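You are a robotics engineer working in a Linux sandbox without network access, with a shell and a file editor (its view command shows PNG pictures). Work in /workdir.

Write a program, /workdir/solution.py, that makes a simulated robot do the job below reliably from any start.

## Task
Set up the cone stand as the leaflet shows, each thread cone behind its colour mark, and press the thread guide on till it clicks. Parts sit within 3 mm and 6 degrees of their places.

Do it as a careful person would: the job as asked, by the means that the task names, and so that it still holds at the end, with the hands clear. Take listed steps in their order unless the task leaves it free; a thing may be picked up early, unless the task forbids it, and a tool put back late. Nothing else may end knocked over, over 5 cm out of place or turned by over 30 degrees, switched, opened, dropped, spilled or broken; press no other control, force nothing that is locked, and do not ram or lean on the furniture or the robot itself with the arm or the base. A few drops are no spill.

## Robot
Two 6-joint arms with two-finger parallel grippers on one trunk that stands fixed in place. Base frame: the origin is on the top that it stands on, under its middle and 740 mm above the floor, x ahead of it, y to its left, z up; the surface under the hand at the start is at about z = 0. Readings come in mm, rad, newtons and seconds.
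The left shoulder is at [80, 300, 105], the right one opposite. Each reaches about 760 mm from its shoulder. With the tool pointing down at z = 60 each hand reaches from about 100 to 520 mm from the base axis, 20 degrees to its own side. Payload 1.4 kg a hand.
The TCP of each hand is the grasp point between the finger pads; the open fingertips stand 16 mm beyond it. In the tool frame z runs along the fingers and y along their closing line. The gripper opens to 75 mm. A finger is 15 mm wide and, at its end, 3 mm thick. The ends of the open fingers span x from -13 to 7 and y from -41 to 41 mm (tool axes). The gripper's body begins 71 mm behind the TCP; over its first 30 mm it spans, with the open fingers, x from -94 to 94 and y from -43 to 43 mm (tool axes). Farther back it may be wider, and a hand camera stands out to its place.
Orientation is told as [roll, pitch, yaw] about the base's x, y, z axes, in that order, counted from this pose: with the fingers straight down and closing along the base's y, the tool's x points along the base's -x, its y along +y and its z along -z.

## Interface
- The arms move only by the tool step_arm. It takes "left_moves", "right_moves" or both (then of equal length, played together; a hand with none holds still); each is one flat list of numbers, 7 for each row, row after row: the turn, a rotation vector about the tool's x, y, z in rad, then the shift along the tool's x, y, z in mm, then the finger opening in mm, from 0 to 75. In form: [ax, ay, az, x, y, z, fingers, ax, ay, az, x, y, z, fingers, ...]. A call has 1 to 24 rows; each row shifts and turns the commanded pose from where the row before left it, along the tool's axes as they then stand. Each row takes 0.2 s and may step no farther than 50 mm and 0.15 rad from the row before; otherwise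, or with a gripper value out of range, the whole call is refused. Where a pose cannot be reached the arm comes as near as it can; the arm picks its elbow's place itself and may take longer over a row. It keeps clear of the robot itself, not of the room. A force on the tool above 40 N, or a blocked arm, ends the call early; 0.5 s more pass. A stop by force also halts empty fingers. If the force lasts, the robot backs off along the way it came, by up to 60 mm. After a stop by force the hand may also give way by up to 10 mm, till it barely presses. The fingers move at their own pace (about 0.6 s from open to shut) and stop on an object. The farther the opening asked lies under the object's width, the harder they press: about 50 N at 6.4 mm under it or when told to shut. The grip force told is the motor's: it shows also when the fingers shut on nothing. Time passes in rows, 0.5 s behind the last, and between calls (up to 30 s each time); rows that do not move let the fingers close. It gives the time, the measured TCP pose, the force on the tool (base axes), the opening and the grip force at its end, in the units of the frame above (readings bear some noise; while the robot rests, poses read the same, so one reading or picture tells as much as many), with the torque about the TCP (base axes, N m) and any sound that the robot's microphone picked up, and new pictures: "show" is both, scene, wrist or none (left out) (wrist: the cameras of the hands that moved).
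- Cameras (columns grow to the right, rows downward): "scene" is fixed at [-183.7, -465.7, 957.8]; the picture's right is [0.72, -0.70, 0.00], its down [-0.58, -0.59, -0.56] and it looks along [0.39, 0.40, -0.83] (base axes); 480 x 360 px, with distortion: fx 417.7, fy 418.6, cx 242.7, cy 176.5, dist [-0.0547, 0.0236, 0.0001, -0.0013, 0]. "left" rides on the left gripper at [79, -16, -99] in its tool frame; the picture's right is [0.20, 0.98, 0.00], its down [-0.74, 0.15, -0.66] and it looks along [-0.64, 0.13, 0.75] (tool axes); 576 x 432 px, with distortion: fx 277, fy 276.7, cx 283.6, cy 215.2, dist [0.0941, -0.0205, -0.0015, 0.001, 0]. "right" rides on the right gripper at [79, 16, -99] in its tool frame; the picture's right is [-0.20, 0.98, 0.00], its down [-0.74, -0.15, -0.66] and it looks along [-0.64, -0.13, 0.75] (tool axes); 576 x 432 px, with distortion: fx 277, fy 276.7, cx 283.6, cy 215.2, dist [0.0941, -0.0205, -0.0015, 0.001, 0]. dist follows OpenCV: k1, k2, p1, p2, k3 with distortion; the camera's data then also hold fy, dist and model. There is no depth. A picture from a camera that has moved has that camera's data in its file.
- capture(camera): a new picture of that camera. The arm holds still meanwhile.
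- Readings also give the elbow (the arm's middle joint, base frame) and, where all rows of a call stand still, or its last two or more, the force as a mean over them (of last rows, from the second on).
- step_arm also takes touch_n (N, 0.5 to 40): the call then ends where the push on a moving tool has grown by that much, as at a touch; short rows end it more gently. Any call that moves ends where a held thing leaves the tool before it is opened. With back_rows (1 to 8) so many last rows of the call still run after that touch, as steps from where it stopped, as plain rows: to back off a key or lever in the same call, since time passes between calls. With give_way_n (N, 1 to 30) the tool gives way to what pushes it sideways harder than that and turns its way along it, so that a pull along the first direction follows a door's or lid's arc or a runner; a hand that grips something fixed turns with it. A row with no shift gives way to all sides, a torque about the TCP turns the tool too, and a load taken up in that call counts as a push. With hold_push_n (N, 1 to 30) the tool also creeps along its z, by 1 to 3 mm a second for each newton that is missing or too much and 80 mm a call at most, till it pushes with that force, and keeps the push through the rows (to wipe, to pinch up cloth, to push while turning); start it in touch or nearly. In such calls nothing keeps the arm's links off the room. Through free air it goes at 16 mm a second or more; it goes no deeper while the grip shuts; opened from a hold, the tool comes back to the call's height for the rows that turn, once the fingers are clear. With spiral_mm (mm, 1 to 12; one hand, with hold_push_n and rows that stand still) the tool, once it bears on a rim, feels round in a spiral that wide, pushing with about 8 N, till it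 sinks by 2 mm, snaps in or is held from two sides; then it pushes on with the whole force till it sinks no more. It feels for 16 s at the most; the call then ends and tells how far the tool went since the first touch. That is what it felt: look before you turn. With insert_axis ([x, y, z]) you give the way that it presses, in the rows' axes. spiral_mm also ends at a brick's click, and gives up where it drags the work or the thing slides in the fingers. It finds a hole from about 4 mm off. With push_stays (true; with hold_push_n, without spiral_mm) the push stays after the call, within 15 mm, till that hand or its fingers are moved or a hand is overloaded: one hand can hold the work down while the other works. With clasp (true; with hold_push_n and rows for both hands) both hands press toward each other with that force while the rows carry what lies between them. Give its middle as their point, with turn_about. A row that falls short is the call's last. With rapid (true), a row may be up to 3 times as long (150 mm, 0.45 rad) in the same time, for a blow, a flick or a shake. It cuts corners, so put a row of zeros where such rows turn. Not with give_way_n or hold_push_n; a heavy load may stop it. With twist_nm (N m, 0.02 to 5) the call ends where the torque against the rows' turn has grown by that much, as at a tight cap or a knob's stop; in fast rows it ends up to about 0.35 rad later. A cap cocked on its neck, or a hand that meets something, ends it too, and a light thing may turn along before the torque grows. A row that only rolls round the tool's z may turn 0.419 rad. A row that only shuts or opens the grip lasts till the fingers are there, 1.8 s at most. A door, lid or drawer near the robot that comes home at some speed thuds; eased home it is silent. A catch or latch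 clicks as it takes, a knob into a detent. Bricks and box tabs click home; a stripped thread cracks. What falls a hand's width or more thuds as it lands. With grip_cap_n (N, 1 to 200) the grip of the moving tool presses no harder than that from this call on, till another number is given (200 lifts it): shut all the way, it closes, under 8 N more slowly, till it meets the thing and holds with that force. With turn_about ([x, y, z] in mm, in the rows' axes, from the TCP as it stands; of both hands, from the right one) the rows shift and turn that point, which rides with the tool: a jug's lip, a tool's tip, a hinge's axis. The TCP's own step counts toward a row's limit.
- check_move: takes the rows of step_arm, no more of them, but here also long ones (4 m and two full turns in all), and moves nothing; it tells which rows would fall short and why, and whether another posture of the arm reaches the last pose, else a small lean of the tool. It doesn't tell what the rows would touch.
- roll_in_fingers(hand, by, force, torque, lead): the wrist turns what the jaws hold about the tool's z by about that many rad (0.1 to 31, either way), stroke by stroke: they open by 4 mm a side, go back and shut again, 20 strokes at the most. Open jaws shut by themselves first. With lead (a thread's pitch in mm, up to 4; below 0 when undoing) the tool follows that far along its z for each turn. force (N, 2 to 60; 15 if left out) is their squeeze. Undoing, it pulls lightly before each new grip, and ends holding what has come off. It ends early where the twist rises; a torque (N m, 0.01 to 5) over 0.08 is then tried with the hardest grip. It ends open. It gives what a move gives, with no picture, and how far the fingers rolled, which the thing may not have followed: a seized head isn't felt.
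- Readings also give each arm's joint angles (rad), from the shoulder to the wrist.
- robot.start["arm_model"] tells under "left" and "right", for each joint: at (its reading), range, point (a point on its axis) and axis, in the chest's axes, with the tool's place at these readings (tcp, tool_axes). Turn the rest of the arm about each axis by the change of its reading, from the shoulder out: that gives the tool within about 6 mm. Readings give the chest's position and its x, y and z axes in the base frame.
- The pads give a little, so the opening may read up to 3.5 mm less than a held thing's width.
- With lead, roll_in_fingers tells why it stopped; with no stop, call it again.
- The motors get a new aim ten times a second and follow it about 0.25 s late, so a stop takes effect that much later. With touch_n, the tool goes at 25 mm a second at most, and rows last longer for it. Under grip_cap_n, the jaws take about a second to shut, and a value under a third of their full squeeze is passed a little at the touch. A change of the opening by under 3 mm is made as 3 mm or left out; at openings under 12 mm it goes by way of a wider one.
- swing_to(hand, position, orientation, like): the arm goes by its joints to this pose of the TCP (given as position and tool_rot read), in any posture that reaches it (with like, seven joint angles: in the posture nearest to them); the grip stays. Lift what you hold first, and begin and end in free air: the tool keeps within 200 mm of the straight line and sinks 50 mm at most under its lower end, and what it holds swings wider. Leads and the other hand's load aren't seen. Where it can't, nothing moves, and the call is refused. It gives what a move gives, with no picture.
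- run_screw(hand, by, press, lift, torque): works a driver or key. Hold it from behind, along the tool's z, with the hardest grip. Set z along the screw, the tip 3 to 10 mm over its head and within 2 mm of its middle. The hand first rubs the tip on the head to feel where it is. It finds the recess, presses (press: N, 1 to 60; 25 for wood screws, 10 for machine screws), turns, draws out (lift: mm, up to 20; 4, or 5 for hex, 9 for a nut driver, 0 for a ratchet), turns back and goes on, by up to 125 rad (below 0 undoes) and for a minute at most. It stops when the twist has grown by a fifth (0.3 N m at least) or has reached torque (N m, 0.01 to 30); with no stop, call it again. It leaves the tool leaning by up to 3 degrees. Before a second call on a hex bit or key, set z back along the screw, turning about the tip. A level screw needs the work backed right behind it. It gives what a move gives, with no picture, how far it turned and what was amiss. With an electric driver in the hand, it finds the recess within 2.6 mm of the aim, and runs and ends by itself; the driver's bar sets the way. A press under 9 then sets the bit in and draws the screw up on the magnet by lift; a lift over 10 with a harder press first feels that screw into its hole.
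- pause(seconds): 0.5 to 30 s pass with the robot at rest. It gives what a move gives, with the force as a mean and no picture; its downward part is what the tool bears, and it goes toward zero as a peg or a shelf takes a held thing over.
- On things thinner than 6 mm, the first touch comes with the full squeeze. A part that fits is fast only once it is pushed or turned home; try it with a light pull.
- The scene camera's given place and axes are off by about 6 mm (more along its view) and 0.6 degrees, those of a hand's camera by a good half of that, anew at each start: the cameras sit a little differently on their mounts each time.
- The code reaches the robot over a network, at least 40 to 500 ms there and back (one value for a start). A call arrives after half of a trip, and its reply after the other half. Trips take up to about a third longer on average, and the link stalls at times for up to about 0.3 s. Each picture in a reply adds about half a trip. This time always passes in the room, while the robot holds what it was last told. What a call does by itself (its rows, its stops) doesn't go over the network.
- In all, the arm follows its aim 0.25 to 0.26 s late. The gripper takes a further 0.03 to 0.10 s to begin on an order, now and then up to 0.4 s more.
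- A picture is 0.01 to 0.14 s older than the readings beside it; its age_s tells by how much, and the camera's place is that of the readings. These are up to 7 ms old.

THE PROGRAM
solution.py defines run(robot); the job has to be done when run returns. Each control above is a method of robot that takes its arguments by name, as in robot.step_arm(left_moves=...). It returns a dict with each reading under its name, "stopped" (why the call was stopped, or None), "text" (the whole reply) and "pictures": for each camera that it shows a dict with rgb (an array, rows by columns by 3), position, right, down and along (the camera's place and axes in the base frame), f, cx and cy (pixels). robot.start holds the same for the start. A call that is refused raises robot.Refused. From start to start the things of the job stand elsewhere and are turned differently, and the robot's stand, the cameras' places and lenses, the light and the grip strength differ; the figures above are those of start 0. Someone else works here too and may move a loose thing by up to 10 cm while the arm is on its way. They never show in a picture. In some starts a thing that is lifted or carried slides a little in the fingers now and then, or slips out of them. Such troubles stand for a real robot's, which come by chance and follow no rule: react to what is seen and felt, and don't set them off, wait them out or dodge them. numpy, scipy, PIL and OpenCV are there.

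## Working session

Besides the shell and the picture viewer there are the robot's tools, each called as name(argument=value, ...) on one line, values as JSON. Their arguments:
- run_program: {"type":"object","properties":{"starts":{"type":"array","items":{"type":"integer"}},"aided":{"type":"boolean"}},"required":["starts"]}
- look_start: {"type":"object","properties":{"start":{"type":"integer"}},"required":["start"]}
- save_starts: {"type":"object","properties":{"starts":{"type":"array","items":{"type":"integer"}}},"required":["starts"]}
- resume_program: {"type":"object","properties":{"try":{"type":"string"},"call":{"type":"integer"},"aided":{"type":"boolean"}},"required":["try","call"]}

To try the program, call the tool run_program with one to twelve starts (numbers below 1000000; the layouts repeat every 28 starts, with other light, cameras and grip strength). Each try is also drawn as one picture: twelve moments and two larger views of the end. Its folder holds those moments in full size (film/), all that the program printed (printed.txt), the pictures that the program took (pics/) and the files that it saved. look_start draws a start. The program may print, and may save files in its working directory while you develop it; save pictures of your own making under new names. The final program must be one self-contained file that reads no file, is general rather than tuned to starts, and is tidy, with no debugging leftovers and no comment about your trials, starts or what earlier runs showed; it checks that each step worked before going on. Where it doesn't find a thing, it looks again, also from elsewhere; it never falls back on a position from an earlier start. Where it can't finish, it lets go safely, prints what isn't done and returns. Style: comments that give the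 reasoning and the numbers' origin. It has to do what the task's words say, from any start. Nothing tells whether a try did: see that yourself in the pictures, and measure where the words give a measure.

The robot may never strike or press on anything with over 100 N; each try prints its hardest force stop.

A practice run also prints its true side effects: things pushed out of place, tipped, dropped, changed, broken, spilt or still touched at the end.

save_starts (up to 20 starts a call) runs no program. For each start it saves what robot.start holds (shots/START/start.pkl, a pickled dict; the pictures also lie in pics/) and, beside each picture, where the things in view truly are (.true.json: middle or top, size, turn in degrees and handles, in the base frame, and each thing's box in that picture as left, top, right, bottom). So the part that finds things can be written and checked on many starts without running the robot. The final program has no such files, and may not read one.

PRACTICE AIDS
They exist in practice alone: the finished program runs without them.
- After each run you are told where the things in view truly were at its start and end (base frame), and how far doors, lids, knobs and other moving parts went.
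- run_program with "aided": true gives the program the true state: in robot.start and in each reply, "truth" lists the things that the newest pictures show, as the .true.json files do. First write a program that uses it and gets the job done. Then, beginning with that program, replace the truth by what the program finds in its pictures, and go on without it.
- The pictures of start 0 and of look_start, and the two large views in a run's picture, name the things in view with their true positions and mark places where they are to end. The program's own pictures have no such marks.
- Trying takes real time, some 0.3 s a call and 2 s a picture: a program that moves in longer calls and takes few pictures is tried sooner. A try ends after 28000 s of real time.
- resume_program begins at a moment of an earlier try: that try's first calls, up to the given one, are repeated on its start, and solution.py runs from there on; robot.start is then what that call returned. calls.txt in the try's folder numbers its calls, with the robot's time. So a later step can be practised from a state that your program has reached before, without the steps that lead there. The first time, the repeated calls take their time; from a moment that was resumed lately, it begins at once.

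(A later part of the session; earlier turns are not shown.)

```bash
cd /workdir && cat src/f_seeing.py
```

```text
# ---------------------------------------------------------------- seeing

def fingers_kind(opening):
    """The fingers' outlines; farther back than these, the real fingers are rounded."""
    solids = finger_solids(opening)
    keeps = (lambda p, eye: p[:, 2] > -10.4,
             lambda p, eye: (p[:, 2] < -11.8) & (p[:, 2] > np.where(p[:, 0] < -5, -24, -38)))
    return Kind("fingers", "dark", solids, [Outline(s, DARK, keep=keeps[k % 2]) for k, s in enumerate(solids)])


def levelled(place):
    return about(UP, yaw_of(place), where(place))


class Calibration:
    """Finds the arms' errors from sightings of things that stand on the table, all seen from several postures."""

    def __init__(self, arms):
        self.arms, self.sightings, self.cuts, self.cost = arms, [], set(), 0.0

    def add(self, view, landmark, seen):
        """A landmark that someone has moved shows as a jump in the misfit; its sightings are then cut in two."""
        weight = np.linalg.cholesky(np.linalg.inv(seen.doubt + spread((0.12, 0.12, 1e4 if seen.kind.round else 0.12), 0.6))).T
        self.sightings.append((view.arm, view.reading, landmark, inverse(view.camera) @ seen.place, weight))
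        best = self.solve(self.cuts)
        if best[0] > self.cost + 30:
            options = [self.solve(self.cuts | {k}) for k, s in enumerate(self.sightings) if s[2] is landmark]
            best = min([(best[0] - 15, *best[1:])] + options[1:], key=lambda option: option[0])
        self.cost, self.cuts, errors, places = best
        for arm, values in zip(self.arms, errors):
            arm.errors = values
        for (_, _, thing, _, _), place in zip(self.sightings, places):
            thing.place = place

    def solve(self, cuts):
        arms, readings, landmarks, seen, weights = zip(*self.sightings)
        readings, seen, weights = np.array(readings), np.array(seen), np.array(weights)
        keys = [(id(mark), sum(c <= k and landmarks[c] is mark for c in cuts)) for k, mark in enumerate(landmarks)]
        firsts = [keys.index(key) for key in dict.fromkeys(keys)]
        index = np.array([firsts.index(keys.index(key)) for key in keys])
        mine = [np.array([a is arm for a in arms]) for arm in self.arms]
        # A tray or the base lies flat on the table; a cone stands on its tray or, less likely, beside it.
        sizes = np.array([(1e-4, 1e-4, 1, 100, 100, 0.2) if landmarks[k].kind.flat else (0.01, 0.01, 1, 100, 100, 2)
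                          for k in firsts])

        def believed(errors):
            cameras = np.empty_like(seen)
            for arm, rows, values in zip(self.arms, mine, errors):
                if rows.any():
                    cameras[rows] = arm.true_camera(readings[rows], values)
            return cameras @ seen

        guesses = levelled(believed([arm.errors for arm in self.arms])[firsts])
        guesses[:, 2, 3] = [0 if landmarks[k].kind.flat else BOARD_TOP for k in firsts]
        split = 2 * len(ERROR_SIZES)

        def unpack(x):
            return x[:split].reshape(2, -1) * ERROR_SIZES, nudged(guesses, x[split:].reshape(-1, 6) * sizes)[index]

        def misfit(x):
            errors, places = unpack(x)
            return np.r_[(weights @ step_between(believed(errors), places)[..., None]).ravel(), x]

        start = np.r_[np.ravel([arm.errors / ERROR_SIZES for arm in self.arms]), np.zeros(sizes.size)]
        result = least_squares(misfit, start, loss="soft_l1", f_scale=3, x_scale="jac", ftol=1e-3, max_nfev=20)
        return (result.cost, cuts, *unpack(result.x))


UNKNOWN_HEIGHT = 120.0      # the cones' tops; only the mast and the leaflet are taller
TABLE = ((60, 640), (-780, 480))      # x and y of what the hands can reach on it


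class Eyes:
    """Takes pictures and keeps the scene's things in line with them."""

    def __init__(self, robot, scene):
        self.robot, self.scene = robot, scene
        self.postures = {arm: [] for arm in scene.arms}      # from where each arm has looked round lately

    def measure_mount(self, arm, picture):
        """The camera sits some 3 mm off its given place; the fingers in its picture show where."""
        fingers, = fit([View(picture, arm.given_mount)], [Thing(fingers_kind(arm.width), HERE, spread(0.3, 3.6))],
                       reaches=(14, 10, 7, 5, 3, 2))
        if fingers.support > arm.mount_support:
            arm.mount, arm.mount_support = inverse(fingers.place) @ arm.given_mount, fingers.support

    def picture(self, arm):
        picture = self.robot.capture(camera=arm.side)["pictures"][arm.side]
        arm.reading = camera_of(picture) @ inverse(arm.given_mount)
        if arm.mount_support < 0.85 and arm.width > 70:
            self.measure_mount(arm, picture)
        self.scene.update()
        view, other = View(picture, arm.camera), self.scene.other(arm)
        view.arm, view.reading = arm, arm.reading
        view.blot(view.free, [b[0] for b in arm.bodies(arm.q[None], loaded=False)[:5]], 4)
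        view.blot(view.free, [b[0] for b in other.bodies(other.q[None], loaded=False)], 3)
        return view

    def travel(self, arm, goal):
        """Moves an arm to these joint angles if there is a clear way."""
        path = self.scene.way(arm, goal)
        if path is not None:
            arm.follow(path)
        return path is not None

    def go_to_see(self, arm, point, distance, **wishes):
        """Brings an arm's camera before a point; tells whether that could be done."""
        return any(self.travel(arm, goal) for goal in islice(self.scene.viewpoints(arm, point, distance, **wishes), 3))

    def look_round(self, arm, point, count):
        """Up to `count` views of the things round a point, each from a new posture."""
        near = [t for t in self.scene.things if norm((where(t.place) - point)[:2]) < 100]
        for _ in range(0 if arm.load else count):
            self.park(self.scene.other(arm))
            if self.go_to_see(arm, point, 260, seen=self.postures[arm], through=near):
                self.postures[arm] = self.postures[arm][-7:] + [arm.q]
                view = self.picture(arm)
                view.blot(view.free, [s for a in self.scene.arms if a.load for s in a.load.solids()], 6)
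                yield view

    def park(self, arm):
        """Folds an arm up at its own side, high over the trays. An arm with a load stays where it is."""
        tool = about(UP, arm.sign * 50 * DEG, arm.chain.foot) @ shifted(aimed(0, 32 * DEG), (190, 0, 225))
        if not arm.load and norm(arm.angles_for(tool) - arm.q) > 0.1:
            self.travel(arm, arm.angles_for(tool))

    @staticmethod
    def candidates(views, kind, stances, known=(), area=TABLE):
        """Rough poses of a kind, best first; what the `known` things of the same look cover does not count."""
        greys = {"dark": ("dark",), "metal": ("dark", "pale", "metal"), "pale": ("pale",)}.get(kind.look, (kind.look,))
        alike = [s for t in known if t.kind.look in greys for s in t.solids()]
        images = [view.blot(view.likeness(kind.look), alike, 2) for view in views]
        spots = grid(*(np.arange(*ends, kind.pitch) for ends in area), (0,))
        if len(kind.cores) == 1 and not kind.flat:     # most spots are ruled out by the look of the middle alone
            centres = spots + apply(stances, kind.middle).mean(0)
            votes = np.array([view.lookup(image, view.local(centres)) / norm(view.local(centres)) ** 2
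                              for view, image in zip(views, images)])
            spots = spots[votes.sum(0) > 0.1 * np.abs(votes).sum(0)]
        return sweep(views, images, kind, stances, spots, (10 if kind is GUIDE else 50) * DEG)    # its hub tells no heading

    def sight(self, view, kind, last=None):
        """A landmark in a single view whose camera may be degrees and centimetres off."""
        if last is None:
            stances = kind.headed(HERE)
            middle, reach = where(view.camera) + 240 * unit(view.camera[:3, 2] * (1, 1, 0)), 230
        else:          # 100 mm for someone's doing, and some more for the arm's error
            stances = about(UP, yaw_of(last) + np.arange(-30, 31, 5) * DEG)[:1 if kind.round else None]
            middle, reach = where(last), 130
        guesses = self.candidates([view], kind, shifted(stances, BOARD_TOP * kind.round * UP),
                                  area=middle[:2, None] + (-reach, reach))
        found = [fit([view], [Thing(kind, guess, spread(4, 20))], reaches=(16, 11, 7, 5, 3, 2, 2))[0]
                 for guess in islice(guesses, 4)]
        best = max(found, key=lambda t: t.count * t.support, default=None)
        return best if best and best.support > 0.66 and best.count > (30 if kind.round else 70) else None

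    def survey(self):
        """Finds the base, the pad tray and the cones, and calibrates both arms on them; returns the views."""
        scene, (left, right) = self.scene, self.scene.arms
        scene.floor, scene.things = UNKNOWN_HEIGHT, []
        calibration, landmarks, views = Calibration(scene.arms), {}, []
        plain, cones = base(), list(CONES.values())

        def study(view, kinds):
            views.append(view)
            for kind in kinds:
                view.camera = view.arm.camera
                found = self.sight(view, kind, landmarks[kind].place if kind in landmarks else None)
                if found:
                    if kind not in landmarks:
                        landmarks[kind] = Thing(kind, found.place)
                        scene.things.append(landmarks[kind])
                    calibration.add(view, landmarks[kind], found)

        def middle(kinds):
            return np.mean([apply(landmarks[k].place, k.middle) for k in kinds if k in landmarks], 0)

        for arm, kinds, heading in ((left, [FULL_TRAY], -15), (right, cones, -30), (right, [plain], 40)):
            for aside, radius in ((0, 130), (-28, 130), (28, 130), (0, 210), (-45, 190), (45, 190)):
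                if not all(kind in landmarks for kind in kinds):
                    if self.travel(arm, arm.angles_for(arm.drawn_in((heading + aside) * DEG, radius))):
                        study(self.picture(arm), kinds)
            if not any(kind in landmarks for kind in kinds):
                raise Trouble(f"the {kinds[0].name} is not to be seen")
        # The table stands in a corner, whose right wall is 235 mm or more past the middle of the cones. Till the
        # leaflet is found, a wider one is taken to stand close behind the base.
        scene.walls = [block(3000, 200, 0, 1000) + (middle(cones)[1] - 210 - 100) * Y,
                       LEAFLET.solids[0] * (1, 1.5, 1) + middle([plain]) + 140 * X]
        for arm, kinds, count in ((right, [plain], 4), (right, cones, 3), (right, [FULL_TRAY], 1), (left, [plain], 4),
                                  (left, [FULL_TRAY], 4)):
            for view in self.look_round(arm, middle(kinds), count):
                study(view, kinds)
        for view in views:
            view.camera = view.arm.true_camera(view.reading, view.arm.errors)
        scene.stand, tray = landmarks[plain], landmarks[FULL_TRAY]
        tray.kind = TRAY
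        scene.things += [Thing(PAD, tray.place @ pose(p)) for p in PAD_PLACES] + [Thing(MAST, tray.place @ pose(MAST_PLACE))]
        return views

    def read_marks(self, views):
        """The colours of the base's marks, in the order of the spindles."""
        spots = apply(self.scene.stand.place, np.array([m.mean(0) for m in marks()]))
        likes = {colour: sum(v.lookup(v.likeness(colour), v.local(spots)) for v in views) for colour in CONES}
        return max(permutations(CONES), key=lambda order: sum(likes[colour][k] for k, colour in enumerate(order)))

    @staticmethod
    def refine(views, kind, guess, others, leaning=False):
        """Fits one thing in the views that show it best; if that looks promising, its lookalikes are tried as well.

        A part may also be `leaning` on a tray's edge, by more than a fit finds from an upright guess.
        """
        doubt = spread(10, 6) if isinstance(kind, Part) else spread((0.2, 0.2, 4), (8, 8, 0.7))
        if kind is MAST and lean_of(guess) < 10 * DEG:      # it mirrors the wood, but it stands only in a socket
            doubt = spread(0.7, 2)
        chosen = [views[k] for k in clearest(views, apply(guess, np.vstack(kind.cores)), 3)] or views[-1:]
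        leans = pose(kind.middle) @ about(lathe((1, 0), count=6), 20 * DEG) @ pose(-kind.middle)
        found = []
        for twist, handicap in [(HERE, 0), *kind.lookalikes, *((lean, 0.08) for lean in leans if leaning)]:
            if not found or found[0][1].support > 0.38:
                thing, = fit(chosen, [Thing(kind, guess @ twist, doubt)], others, reaches=(10, 10, 7, 4, 3, 2))
                found.append((thing.support - handicap, thing))
        return max(found, key=lambda pair: pair[0])[1]

    def detect(self, views, kind, number, known, area=TABLE, stances=None):
        """Up to `number` things of a kind that the views show, besides the `known` things."""
        found = []

        def offer(thing, enough):
            """False fits have up to half of their outline met, true ones mostly over three quarters."""
            middle = apply(thing.place, kind.middle)
            apart = all(norm(middle - apply(t.place, t.kind.middle)) > 22 for t in known + found if t.kind.look == kind.look)
            if len(found) < number and apart and thing.support > enough and thing.count > 35:
                found.append(thing)

        for group in stances or [shifted(kind.headed(s), z * UP) for s in kind.stances for z in kind.levels]:
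            tried = []
            for guess in islice(self.candidates(views, kind, group, known + found, area), 30 if kind is GUIDE else 6 + 2 * number):
                tried.append(self.refine(views, kind, guess, known + found))
                offer(tried[-1], 0.8)
                if len(found) == number:
                    return found
            for thing in sorted(tried, key=lambda t: -t.support)[:2 * number]:
                offer(self.refine(views, kind, thing.place, known + found, kind.round), 0.6)
            if len(found) == number:
                break
        return found

    def fills(self, views, thing):
        """Whether a thing's look fills its outline; that tells more than edges do where dark stands on dark."""
        others = [s for t in self.scene.loose() if t not in (thing, self.scene.stand) for s in t.solids()]
        hits = []
        for view in views:
            inside = cv2.erode(1 - view.blot(np.ones_like(view.free), thing.solids()[:1], 1), np.ones((7, 7), np.uint8))
            hits += list(view.likeness(thing.kind.look)[view.blot(inside & view.free, others, 1) > 0] > -0.5)
        return len(hits) < 60 or np.mean(hits) > 0.55

    def confirm(self, views, thing):
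        """Whether a thing is still there, which holds unless near views show otherwise. Its pose is kept up."""
        kind = thing.kind
        views = [v for v in views if norm(apply(thing.place, kind.middle) - where(v.camera)) < 380 + kind.radius]
        if not views or (thing.seat is not None and kind is HOLDER):
            return self.fills(views, thing)
        found = self.refine(views, kind, thing.place, [t for t in self.scene.loose() if t is not thing])
        if found.shown > 30 and not found.convincing:
            return False
        if found.shown > 30 and thing.seat is None:
            thing.place = found.place
        self.scene.update()
        return thing.seat is None or found.shown <= 30 or norm(where(found.place) - where(thing.place)) < 9

    def take_stock(self, views, doubted):
        """Brings the scene in line with these views. Returns the missing kinds of part, and the base if it is missing.

        Mounted parts can't get away, so only those in `doubted` are checked.
        """
        scene, missing = self.scene, []

        def seek(kind, near, stances=None, without=None):
            known = [t for t in scene.loose() if t is not without and not (without is scene.stand and t.seat is not None)]
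            return self.detect(views, kind, 1, known, np.asarray(near)[:2, None] + (-130, 130), stances)

        for thing in [t for t in scene.loose() if not isinstance(t.kind, Part)]:     # faint things stay as known if not found
            if not self.confirm(views, thing):
                headings = about(UP, yaw_of(thing.place) + np.arange(-45, 46, 5) * DEG)
                found = seek(thing.kind, where(thing.place), [headings], thing)
                thing.place = found[0].place if found else thing.place
                missing += [thing.kind] * (thing is scene.stand and not found)
                scene.update()
        for thing in [t for t in scene.loose() if isinstance(t.kind, Part) and (t.seat is None or t in doubted)]:
            if not self.confirm(views, thing):
                scene.things.remove(thing)
        aloft = {MAST: [scene.of(TRAY)[0].place @ pose(MAST_PLACE), scene.stand.place @ pose(PLATE_TOP * UP)],
                 GUIDE: [t.place @ pose((MAST_LENGTH - GUIDE.depth) * UP) for t in scene.of(MAST) if t.seat is not None]}
        for kind in (PAD, HOLDER, *CONES.values(), GUIDE, MAST):
            number = (len(SPINDLES) if kind in (PAD, HOLDER) else 1) - len(scene.of(kind))
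            if number:
                found = [self.refine(views, kind, place, scene.loose()) for place in aloft.get(kind, ())]
                found = [t for t in found if t.support > 0.75 and t.count > 35][:1] or self.detect(views, kind, number, scene.loose())
                scene.things += found
                missing += [kind] * (len(found) < number)
        for kind, parts in ((CONE_TRAY, list(CONES.values())), (REST, [GUIDE])):
            places = [where(t.place) for t in scene.things if t.kind in parts]
            if places and not scene.of(kind):
                scene.things += seek(kind, np.mean(places, 0))
        if not scene.of(LEAFLET):
            scene.things += seek(LEAFLET, where(scene.stand.place) + 230 * X, [about(UP, np.arange(-40, 41, 5) * DEG)])
        if scene.of(LEAFLET):
            del scene.walls[1:]
        return missing

    def search(self, spots, views=(), doubted=()):
        """Looks round these spots and takes stock; while something is missing, it looks farther afield."""
        scene, views, missing = self.scene, list(views), list(CONES.values())
        for stage in range(4):
            scene.floor = UNKNOWN_HEIGHT if set(missing) & set(CONES.values()) else 55.0     # a holder on a tray
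            for arm in scene.arms:
                for spot in spots:
                    views += self.look_round(arm, spot, int(arm.sign * spot[1] > -180) + int(arm.sign * spot[1] > -40))
            before = scene.loose()
            missing = self.take_stock(views, doubted) if views else missing
            if not missing:
                break
            if stage == 0:      # where they were, or where their like are kept
                homes = [TRAY if kind in (PAD, HOLDER, MAST) else REST if kind is GUIDE else CONE_TRAY for kind in missing]
                spots = [*spots[-1:], *(where(t.place) for t in before if t not in scene.things or t.kind in homes)][:4]
            else:
                spots = grid([(400,), (180,), ()][stage - 1], np.arange(-520, 400, 180), (20,))
        scene.floor = 55.0 if missing else 30.0
        scene.stand_found = scene.stand.kind not in missing
        if not scene.stand_found:
            raise Trouble("the base is not to be seen")

    @staticmethod
    def expected(thing, arm):
        """A thing as a fit's first guess. In a hand it is free mainly to pivot about the closing line, and to slide."""
        if not arm:
            return Thing(thing.kind, thing.place, spread(1 if thing.kind is MAST else 4, 3))
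        to_part = carried(inverse(arm.grip.tool))
        doubt = spread((0.5, 1.2, 0.7) if thing.kind is MAST else (3, 4, 2), (2, 0.8, 2))
        return Thing(thing.kind.held, thing.place, to_part @ doubt @ to_part.T)

    @staticmethod
    def slipped(views, arm, guess, others):
        """The best fit for a load that has swung between the fingertips or slid down, sought in steps of 8 and 12 mm."""
        pivot = arm.tool @ pose(PINCH)
        slips = grid(np.arange(-48, 49, 8), (0, 12, 24))
        places = pivot @ about(Y, slips[:, 0] / guess.kind.radius) @ inverse(pivot) @ guess.place
        found = [fit(views, [Thing(guess.kind, place, 2 * guess.doubt)], others, (14, 7, 3, 2), 2)[0]
                 for place in shifted(places, -slips[:, 1:] * UP)]
        return found[np.argmax([t.count / (t.shown + 5) for t in found] - slips.clip(-24, 24) ** 2 @ (1e-4, 2e-4))]

    def measure(self, views, thing, with_stand=False):
        """Refits a thing that should be about where it is believed to be, and the stand if asked; returns the fit."""
        scene = self.scene
        scene.update()
        arm = next((arm for arm in scene.arms if arm.load is thing), None)
        members = [t for t in scene.assembly() if with_stand and t is not thing]
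        others = [t for t in scene.things if t is not thing and t not in members]
        # A cone has nearly 2 mm of play on its holder, the mast next to none in its socket.
        stand = [Thing(t.kind, t.place, spread(0.7, 3) if t is scene.stand else spread(0.1, 0.2) if t.kind is MAST
                       else spread(0.3, (1.2, 1.2, 0.4)), t.seat) for t in members]
        guess, reaches = self.expected(thing, arm), (22, 10, 5, 3, 2, 2)
        found = fit(views, stand + [guess], others, reaches, 2)
        if arm and found[-1].support < 0.6:
            guess.place = self.slipped(views, arm, guess, others + found[:-1]).place
            again = fit(views, stand + [guess], others, reaches[1:], 1)
            found = again if again[-1].support > max(found[-1].support + 0.15, 0.67) else found
        if with_stand:
            scene.stand_found = found[0].convincing or found[0].shown < 30
            if not scene.stand_found:
                raise Trouble("the base is not where it was")
            scene.stand.place = found[0].place
        if not (found[-1].convincing or (arm and found[-1].support > 0.4)):       # the fingers feel that a load is there
            raise Trouble(f"the {thing.kind.name} is not where it was")
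        thing.place = found[-1].place
        if arm:
            arm.grip = Grip(0 * UP, inverse(thing.place) @ arm.tool, 0 * UP, arm.grip.width)
        scene.update()
        return found[-1]
```

```bash
cd /workdir && cat src/b_arm.py
```

```text
# ---------------------------------------------------------------- the arms

DOWNWARD = pose(matrix=np.diag([-1.0, 1.0, -1.0]))    # the tool pose from which roll, pitch and yaw are counted
JOINTS = [0, 1, 3, 4, 5, 6]                           # the third of the seven readings is a fixed joint
WIDE_OPEN = 75.0


def aimed(yaw, tilt):
    """A tool with a level closing line, its fingers tilted from straight down toward the heading `yaw`."""
    return about(UP, yaw) @ about(Y, -tilt) @ DOWNWARD


def finger_solids(opening):
    """Tip and root of each wedge-shaped finger, in tool axes."""
    waist = [(7.1, 7.45, -11.1), (7.1, 0, -11.1), (-28.5, 0.7, -11.1)]
    tip = np.array([(7, 0, 16), (7, 2.73, 16), (-5.1, 0, 16), (-5.1, 2.73, 16)] + waist)
    root = np.array(waist + [(7.3, 26.8, -58), (7.3, 0, -58), (-72.7, 4.7, -58)])
    return [(s + Y * opening / 2) * (1, side, 1) for side in (1, -1) for s in (tip, root)]


class Chain:
    """An arm's kinematics in closed form: a turntable, three parallel pitch joints and two crossing wrist joints.

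    Points in the arm's upright plane are complex numbers (radius - i height), so a pitch is a multiplication.
    """

    def __init__(self, model, chest):
        points = apply(chest, np.array(model["point"])[JOINTS])
        axes = unit(np.array(model["axis"])[JOINTS]) @ chest[:3, :3].T
        tool = chest @ pose(model["tcp"], Rotation.from_matrix(np.transpose(model["tool_axes"])).as_matrix())
        wrist = points[5] + axes[5] * ((points[4] - points[5]) @ axes[5])
        self.foot = points[0] * (1, 1, 0)
        ahead, nose = np.cross(axes[1], UP), np.cross(tool[:3, 2], axes[1])
        sense = np.sign((axes * [UP, axes[1], axes[1], axes[1], -nose, tool[:3, 2]]).sum(1))    # the arms are mirrored
        flat = (np.vstack([points[1:4], wrist]) - self.foot) @ (ahead - 1j * UP)
        self.shoulder, self.upper, self.fore = flat[0], abs(flat[1] - flat[0]), abs(flat[2] - flat[1])
        self.hand = (flat[3] - flat[2]) / (unit(nose) @ (ahead - 1j * UP))
        self.wrist = apply(inverse(tool), wrist)
        self.limits = np.sort(sense * (np.array(model["range"]).T - model["at"])[:, JOINTS], 0) + self.angles(tool)
        self.limits[0, 2] = 0.3    # a straighter elbow adds no reach worth having and can't be steered finely

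    def frames(self, q):
        """Poses of the upper arm, forearm, wrist motor and tool."""
        frame = about(UP, q[..., 0], self.foot)
        frames = []
        for k, link in enumerate((self.shoulder, self.upper, self.fore)):
            frame = frame @ about(Y, q[..., k + 1], (link.real, 0, -link.imag))
            frames.append(frame)
        frame = frame @ about(-X, q[..., 4], (self.hand.real, 0, -self.hand.imag)) @ about(-UP, q[..., 5])
        return frames + [frame @ DOWNWARD @ pose(-self.wrist)]

    def tool(self, q):
        return self.frames(q)[3]

    def outreach(self, q):
        """How far out the wrist is from the turntable's axis."""
        links = np.exp(1j * np.cumsum(q[..., 1:4], -1)) @ (self.upper, self.fore, self.hand)
        return (self.shoulder + links).real

    def angles(self, tool):
        """Joint angles with the elbow up; out of reach, the elbow comes out straight, which is past its limit."""
        w = apply(tool, self.wrist) - self.foot
        heading = np.arctan2(w[..., 1], w[..., 0])
        m = about(UP, -heading) @ tool @ DOWNWARD
        pitch = np.arctan2(m[..., 0, 2], m[..., 2, 2])
        span = norm(w[..., :2]) - 1j * w[..., 2] - self.shoulder - self.hand * np.exp(1j * pitch)
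        elbow = np.arccos(np.clip((abs(span) ** 2 - self.upper ** 2 - self.fore ** 2)
                                  / (2 * self.upper * self.fore), -1, 1))
        shoulder = np.angle(span) - np.angle(self.upper + self.fore * np.exp(1j * elbow))
        return np.stack([heading, shoulder, elbow, pitch - shoulder - elbow, np.arcsin(np.clip(m[..., 1, 2], -1, 1)),
                         -np.arctan2(m[..., 1, 0], m[..., 1, 1])], -1)


# The palm with its racks, the wrist behind it and the camera with its stalk; all but the racks are grown by 4 mm.
def palm_solids(sign):
    camera = grid((62, 100), (-20 - 16 * sign, 20 - 16 * sign), (-124, -81))
    stalk = np.vstack([camera[camera[:, 2] < -100], grid((-30,), (-12, 12), (-150, -118))])
    return [grid((-99, 10), (-52, 52), (-58, -90)), lathe((36, -90), (36, -200), count=8) - 44 * X, camera, stalk]


LINKS = [grid((115, 295), (-40, 40), (-35, 35)), grid((-35, 280), (-35, 35), (-35, 55)),
         np.vstack([grid((-35, 60), (-38, 38), (35,)), grid((-35, 104), (-38, 38), (-45, -110))])]
HAND_MASS = np.array([-40.0, 0, -100])     # about the middle of the gripper's body

# What an arm's readings may be off by (standard deviations): joint zeros, sag of four joints for 300 mm of lever,
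# the arm's footing, and the camera's mount once that is measured against the fingers.
ERROR_SIZES = np.r_[[3 * DEG] * 6, [0.5 * DEG] * 4, [0.3 * DEG] * 3, [2.0] * 3, [0.2 * DEG] * 3, [0.6] * 3]
STIFFNESS = np.array([80, 80, 80, 10, 10, 10]) * 1000.0    # of the joints, N mm / rad, from lag against force
FINGERTIP = np.array([7.0, 0, 16])         # the lowest corner of fingers that tilt forward
PINCH = np.array([2.0, 0, 10])             # about where the fingers meet the parts
FIRM_PUSH, HARDEST_PUSH = 30, 36           # push fits take up to 30 N, and the arm stops itself at 40
DEAD_BAND = 7.0                            # by how much a command may turn back before the tool follows
TOUCH = 10.0                               # friction alone seldom shows as that much in a slow, straight move
ROW_MM, ROW_RAD = 35.0, 0.12               # well inside the longest row allowed


class Arm:
    """One arm. All poses that go in and out are true poses, as far as `errors` tells them from the readings."""

    def __init__(self, robot, side):
        start = robot.start
        self.robot, self.side, self.sign = robot, side, 1 if side == "left" else -1
        self.chain = Chain(start["arm_model"][side], pose(start["chest position"], np.transpose(start["chest axes"])))
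        self.palm = palm_solids(self.sign)
        self.errors = np.zeros(len(ERROR_SIZES))
        self.opening = WIDE_OPEN
        self.load, self.grip = None, None       # the thing held, and how
        self.heard = ""
        self.note(start)
        self.mount = self.given_mount = inverse(self.reading) @ camera_of(start["pictures"][side])
        self.mount_support = 0.5                # a fit of the fingers must be better than this to count

    def note(self, reply):
        angles = reply[self.side + "_tool_rot"]
        self.reading = pose(reply[self.side + "_position"], Rotation.from_euler("xyz", angles).as_matrix()) @ DOWNWARD
        self.width, self.reply = reply[self.side + "_opening"], reply
        self.heard += str(reply.get("heard", ""))
        return reply

    @property
    def holding(self):
        return self.width > 1.5 and self.reply[self.side + "_gripper_force"] > 1

    def slack(self, q, errors):
        """True minus read joint angles."""
        frames = self.chain.frames(q)
        mass = apply(frames[3], HAND_MASS)
        pivots = [(where(f), f[..., :3, 1]) for f in frames[:3]]
        pivots.append((apply(frames[3], self.chain.wrist), frames[2][..., :3, 0]))
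        levers = np.stack([np.cross(mass - point, axis)[..., 2] for point, axis in pivots], -1)
        result = np.zeros_like(q) + errors[:6]
        result[..., 1:5] += errors[6:10] * levers / 300
        return result

    def footing(self, errors):
        return nudged(pose(self.chain.foot), errors[10:16]) @ pose(-self.chain.foot)

    def true_angles(self, reading, errors):
        q = self.chain.angles(reading)
        return q + self.slack(q, errors)

    def true_camera(self, reading, errors):
        return self.footing(errors) @ self.chain.tool(self.true_angles(reading, errors)) @ nudged(self.mount, errors[16:])

    @property
    def q(self):
        return self.true_angles(self.reading, self.errors)

    @property
    def tool(self):
        return self.tool_at(self.q)

    @property
    def camera(self):
        return self.true_camera(self.reading, self.errors)

    def tool_at(self, q):
        return self.footing(self.errors) @ self.chain.tool(q)

    def angles_for(self, tool):
        return self.chain.angles(inverse(self.footing(self.errors)) @ tool)

    def room(self, q):
        """How far the joints stay from their limits, both as they are and as they are read.

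        A wrist within 55 mm of the turntable's axis counts as a limit: past it, the arm may come out turned about.
        """
        low, high = self.chain.limits + np.sort([np.zeros(6), self.errors[:6]], 0)[::-1]
        return np.minimum(np.minimum(q - low, high - q).min(-1), (self.chain.outreach(q) - 55) / self.chain.fore)

    def strain(self, tool, margin=0.025):
        """A cost for the posture at these tool poses; infinite where they are out of reach."""
        q = self.angles_for(tool)
        room = self.room(q)
        cost = np.maximum(0, 1 - room / 0.2) ** 2 + 4 * np.maximum(0, 1 - room / 0.07) ** 2
        cost += 0.2 * q[..., 4] ** 2 + 0.05 * q[..., 5] ** 2
        return np.where(room > margin, cost, np.inf)

    def drawn_in(self, heading, radius):
        """A tool pose over the table's things, close to the arm's foot, from which the camera sees them well."""
        return about(UP, heading, self.chain.foot) @ shifted(aimed(0, 17 * DEG), (radius, 0, 125 + 0.35 * radius))

    def bodies(self, q, opening=None, loaded=True):
        """The solids of the fingers, hand, links and load, at these joint angles."""
        frames = [self.footing(self.errors) @ f for f in self.chain.frames(q)]
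        hand = finger_solids(self.width if opening is None else opening) + self.palm
        if loaded and self.load:
            hand = hand + [apply(inverse(self.grip.tool), s) for s in self.load.kind.solids]
        return [apply(frames[3], s) for s in hand] + [apply(f, s) for f, s in zip(frames, LINKS)]

    def load_gap(self, q):
        """How far the load stays from the arm's own upper arm and forearm."""
        frames = self.chain.frames(q)
        load = frames[3] @ inverse(self.grip.tool)
        return np.min([Obstacles([link]).gap([apply(inverse(frame) @ load, s) for s in self.load.kind.solids])
                       for frame, link in zip(frames, LINKS[:2])], 0)

    def steps_along(self, path):
        """Rows through these joint angles.

        They are steps from the present reading. So whatever the soft joints lag behind their command is kept, and
        each move makes up for what the one before fell short.
        """
        read = path - self.slack(path - self.errors[:6], self.errors)
        poses = np.concatenate([self.reading[None], self.chain.tool(read)])
        steps = []
        for a, b in zip(poses, poses[1:]):
            step = step_between(a, b)
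            part = np.concatenate([a[None], between(a, b, int(max(norm(step[:3]) / ROW_RAD, norm(step[3:]) / ROW_MM)) + 1)])
            steps += list(step_between(part[:-1], part[1:]))
        return steps

    def play(self, steps, **options):
        """Sends steps as rows; returns why they were stopped, if they were."""
        for first in range(0, len(steps), 24):
            rows = [float(v) for step in steps[first:first + 24] for v in (*step, self.opening)]
            if self.note(self.robot.step_arm(**{self.side + "_moves": rows}, **options))["stopped"]:
                break
        return self.reply["stopped"]

    def follow(self, path, **options):
        """Goes through these joint angles; tells whether a touch that was asked for ended that early."""
        for _ in range(12):
            stopped = self.play(self.steps_along(path), **options)
            if not stopped or (options and "left the tool" not in stopped):
                return bool(stopped)
            # Felt that gives way is at times taken for lost. Then the fingers still press on it.
            if "left the tool" not in stopped or not self.holding:
                break
            path = path[norm(path - self.q).argmin():]
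        raise Trouble(f"the {self.side} arm {stopped}")

    def slide(self, goal, pace=12.0, **options):
        """Goes straight to a tool pose, `pace` mm a row."""
        step = step_between(self.tool, goal)
        count = int((norm(step[3:]) + 150 * norm(step[:3])) / pace) + 1
        return self.follow(self.angles_for(between(self.tool, goal, count)), **options)

    def approach(self, goal, way, within=1.0):
        """Comes to a tool pose along the direction `way`; returns how far short of it the hand was held up.

        A joint at rest sticks and then jumps, but one that keeps going one way keeps a steady lag. So the rest of
        the way is halved again and again, and each step makes up for the one before.
        """
        lost = 0.0
        for _ in range(10):
            miss = where(goal) - where(self.tool)
            rest = miss @ way
            if rest < -2 or (rest < 1.5 and norm(miss - rest * way) < within):
                break
            aim = shifted(goal, -max(0, rest / 2 - 2) * way)
            stopped = self.slide(aim, 3.5, touch_n=TOUCH)
            lost += DEAD_BAND if stopped else (where(aim) - where(self.tool)) @ way
            if lost > 1.9 * DEAD_BAND:
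                return (where(goal) - where(self.tool)) @ way
        return 0.0

    def sink(self, depth, force=TOUCH):
        """Goes straight down from where the tool is, till it bears on something; returns how far it got."""
        goal = shifted(self.tool, -depth * UP)
        for _ in range(12):       # friction may hold the tool back or pass for a touch, but not twice at one place
            before = where(self.tool)[2]
            self.slide(shifted(self.tool, (where(goal)[2] - before) * UP), 4.0, touch_n=force)
            if before - where(self.tool)[2] < 2 or where(self.tool)[2] < where(goal)[2] + 4:
                break
        return depth - (where(self.tool) - where(goal))[2]

    def yielding(self, q):
        """How far each joint gives way, for each newton with which the fingertips press straight down."""
        heights = apply(self.tool_at(q[..., None, :] + 1e-4 * np.eye(7, 6, -1)), FINGERTIP)[..., 2]
        return (heights[..., :1] - heights[..., 1:]) / 1e-4 / STIFFNESS

    def press(self, done):
        """Presses down on what the fingertips touch, 3 N more at a time, till done() holds; then eases off.

        A command that merely went down would also push sideways, since the wrist is softer than the arm. So each
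        joint's command goes ahead by just what that joint will give way.
        """
        ramp = self.chain.tool(self.chain.angles(self.reading) + np.outer(np.arange(HARDEST_PUSH + 1), self.yielding(self.q)))
        for level in range(3, HARDEST_PUSH + 1, 3):
            if self.play(step_between(ramp[level - 3:level], ramp[level - 2:level + 1])):
                raise Trouble(f"the {self.side} arm {self.reply['stopped']}")
            force = np.array(self.reply[self.side + "_force"])
            if done() or force[2] > HARDEST_PUSH - 3 or force[2] < 0.6 * level - 4 or norm(force[:2]) > 8:
                break
        self.play(step_between(ramp[level:0:-1], ramp[level - 1::-1]))

    def fingers(self, opening, **options):
        self.opening = float(min(opening, WIDE_OPEN))
        self.play([np.zeros(6)] * 3, **options)


def camera_of(picture):
    axes = np.transpose([picture["right"], picture["down"], picture["along"]])
    return pose(picture["position"], Rotation.from_matrix(axes).as_matrix())
```

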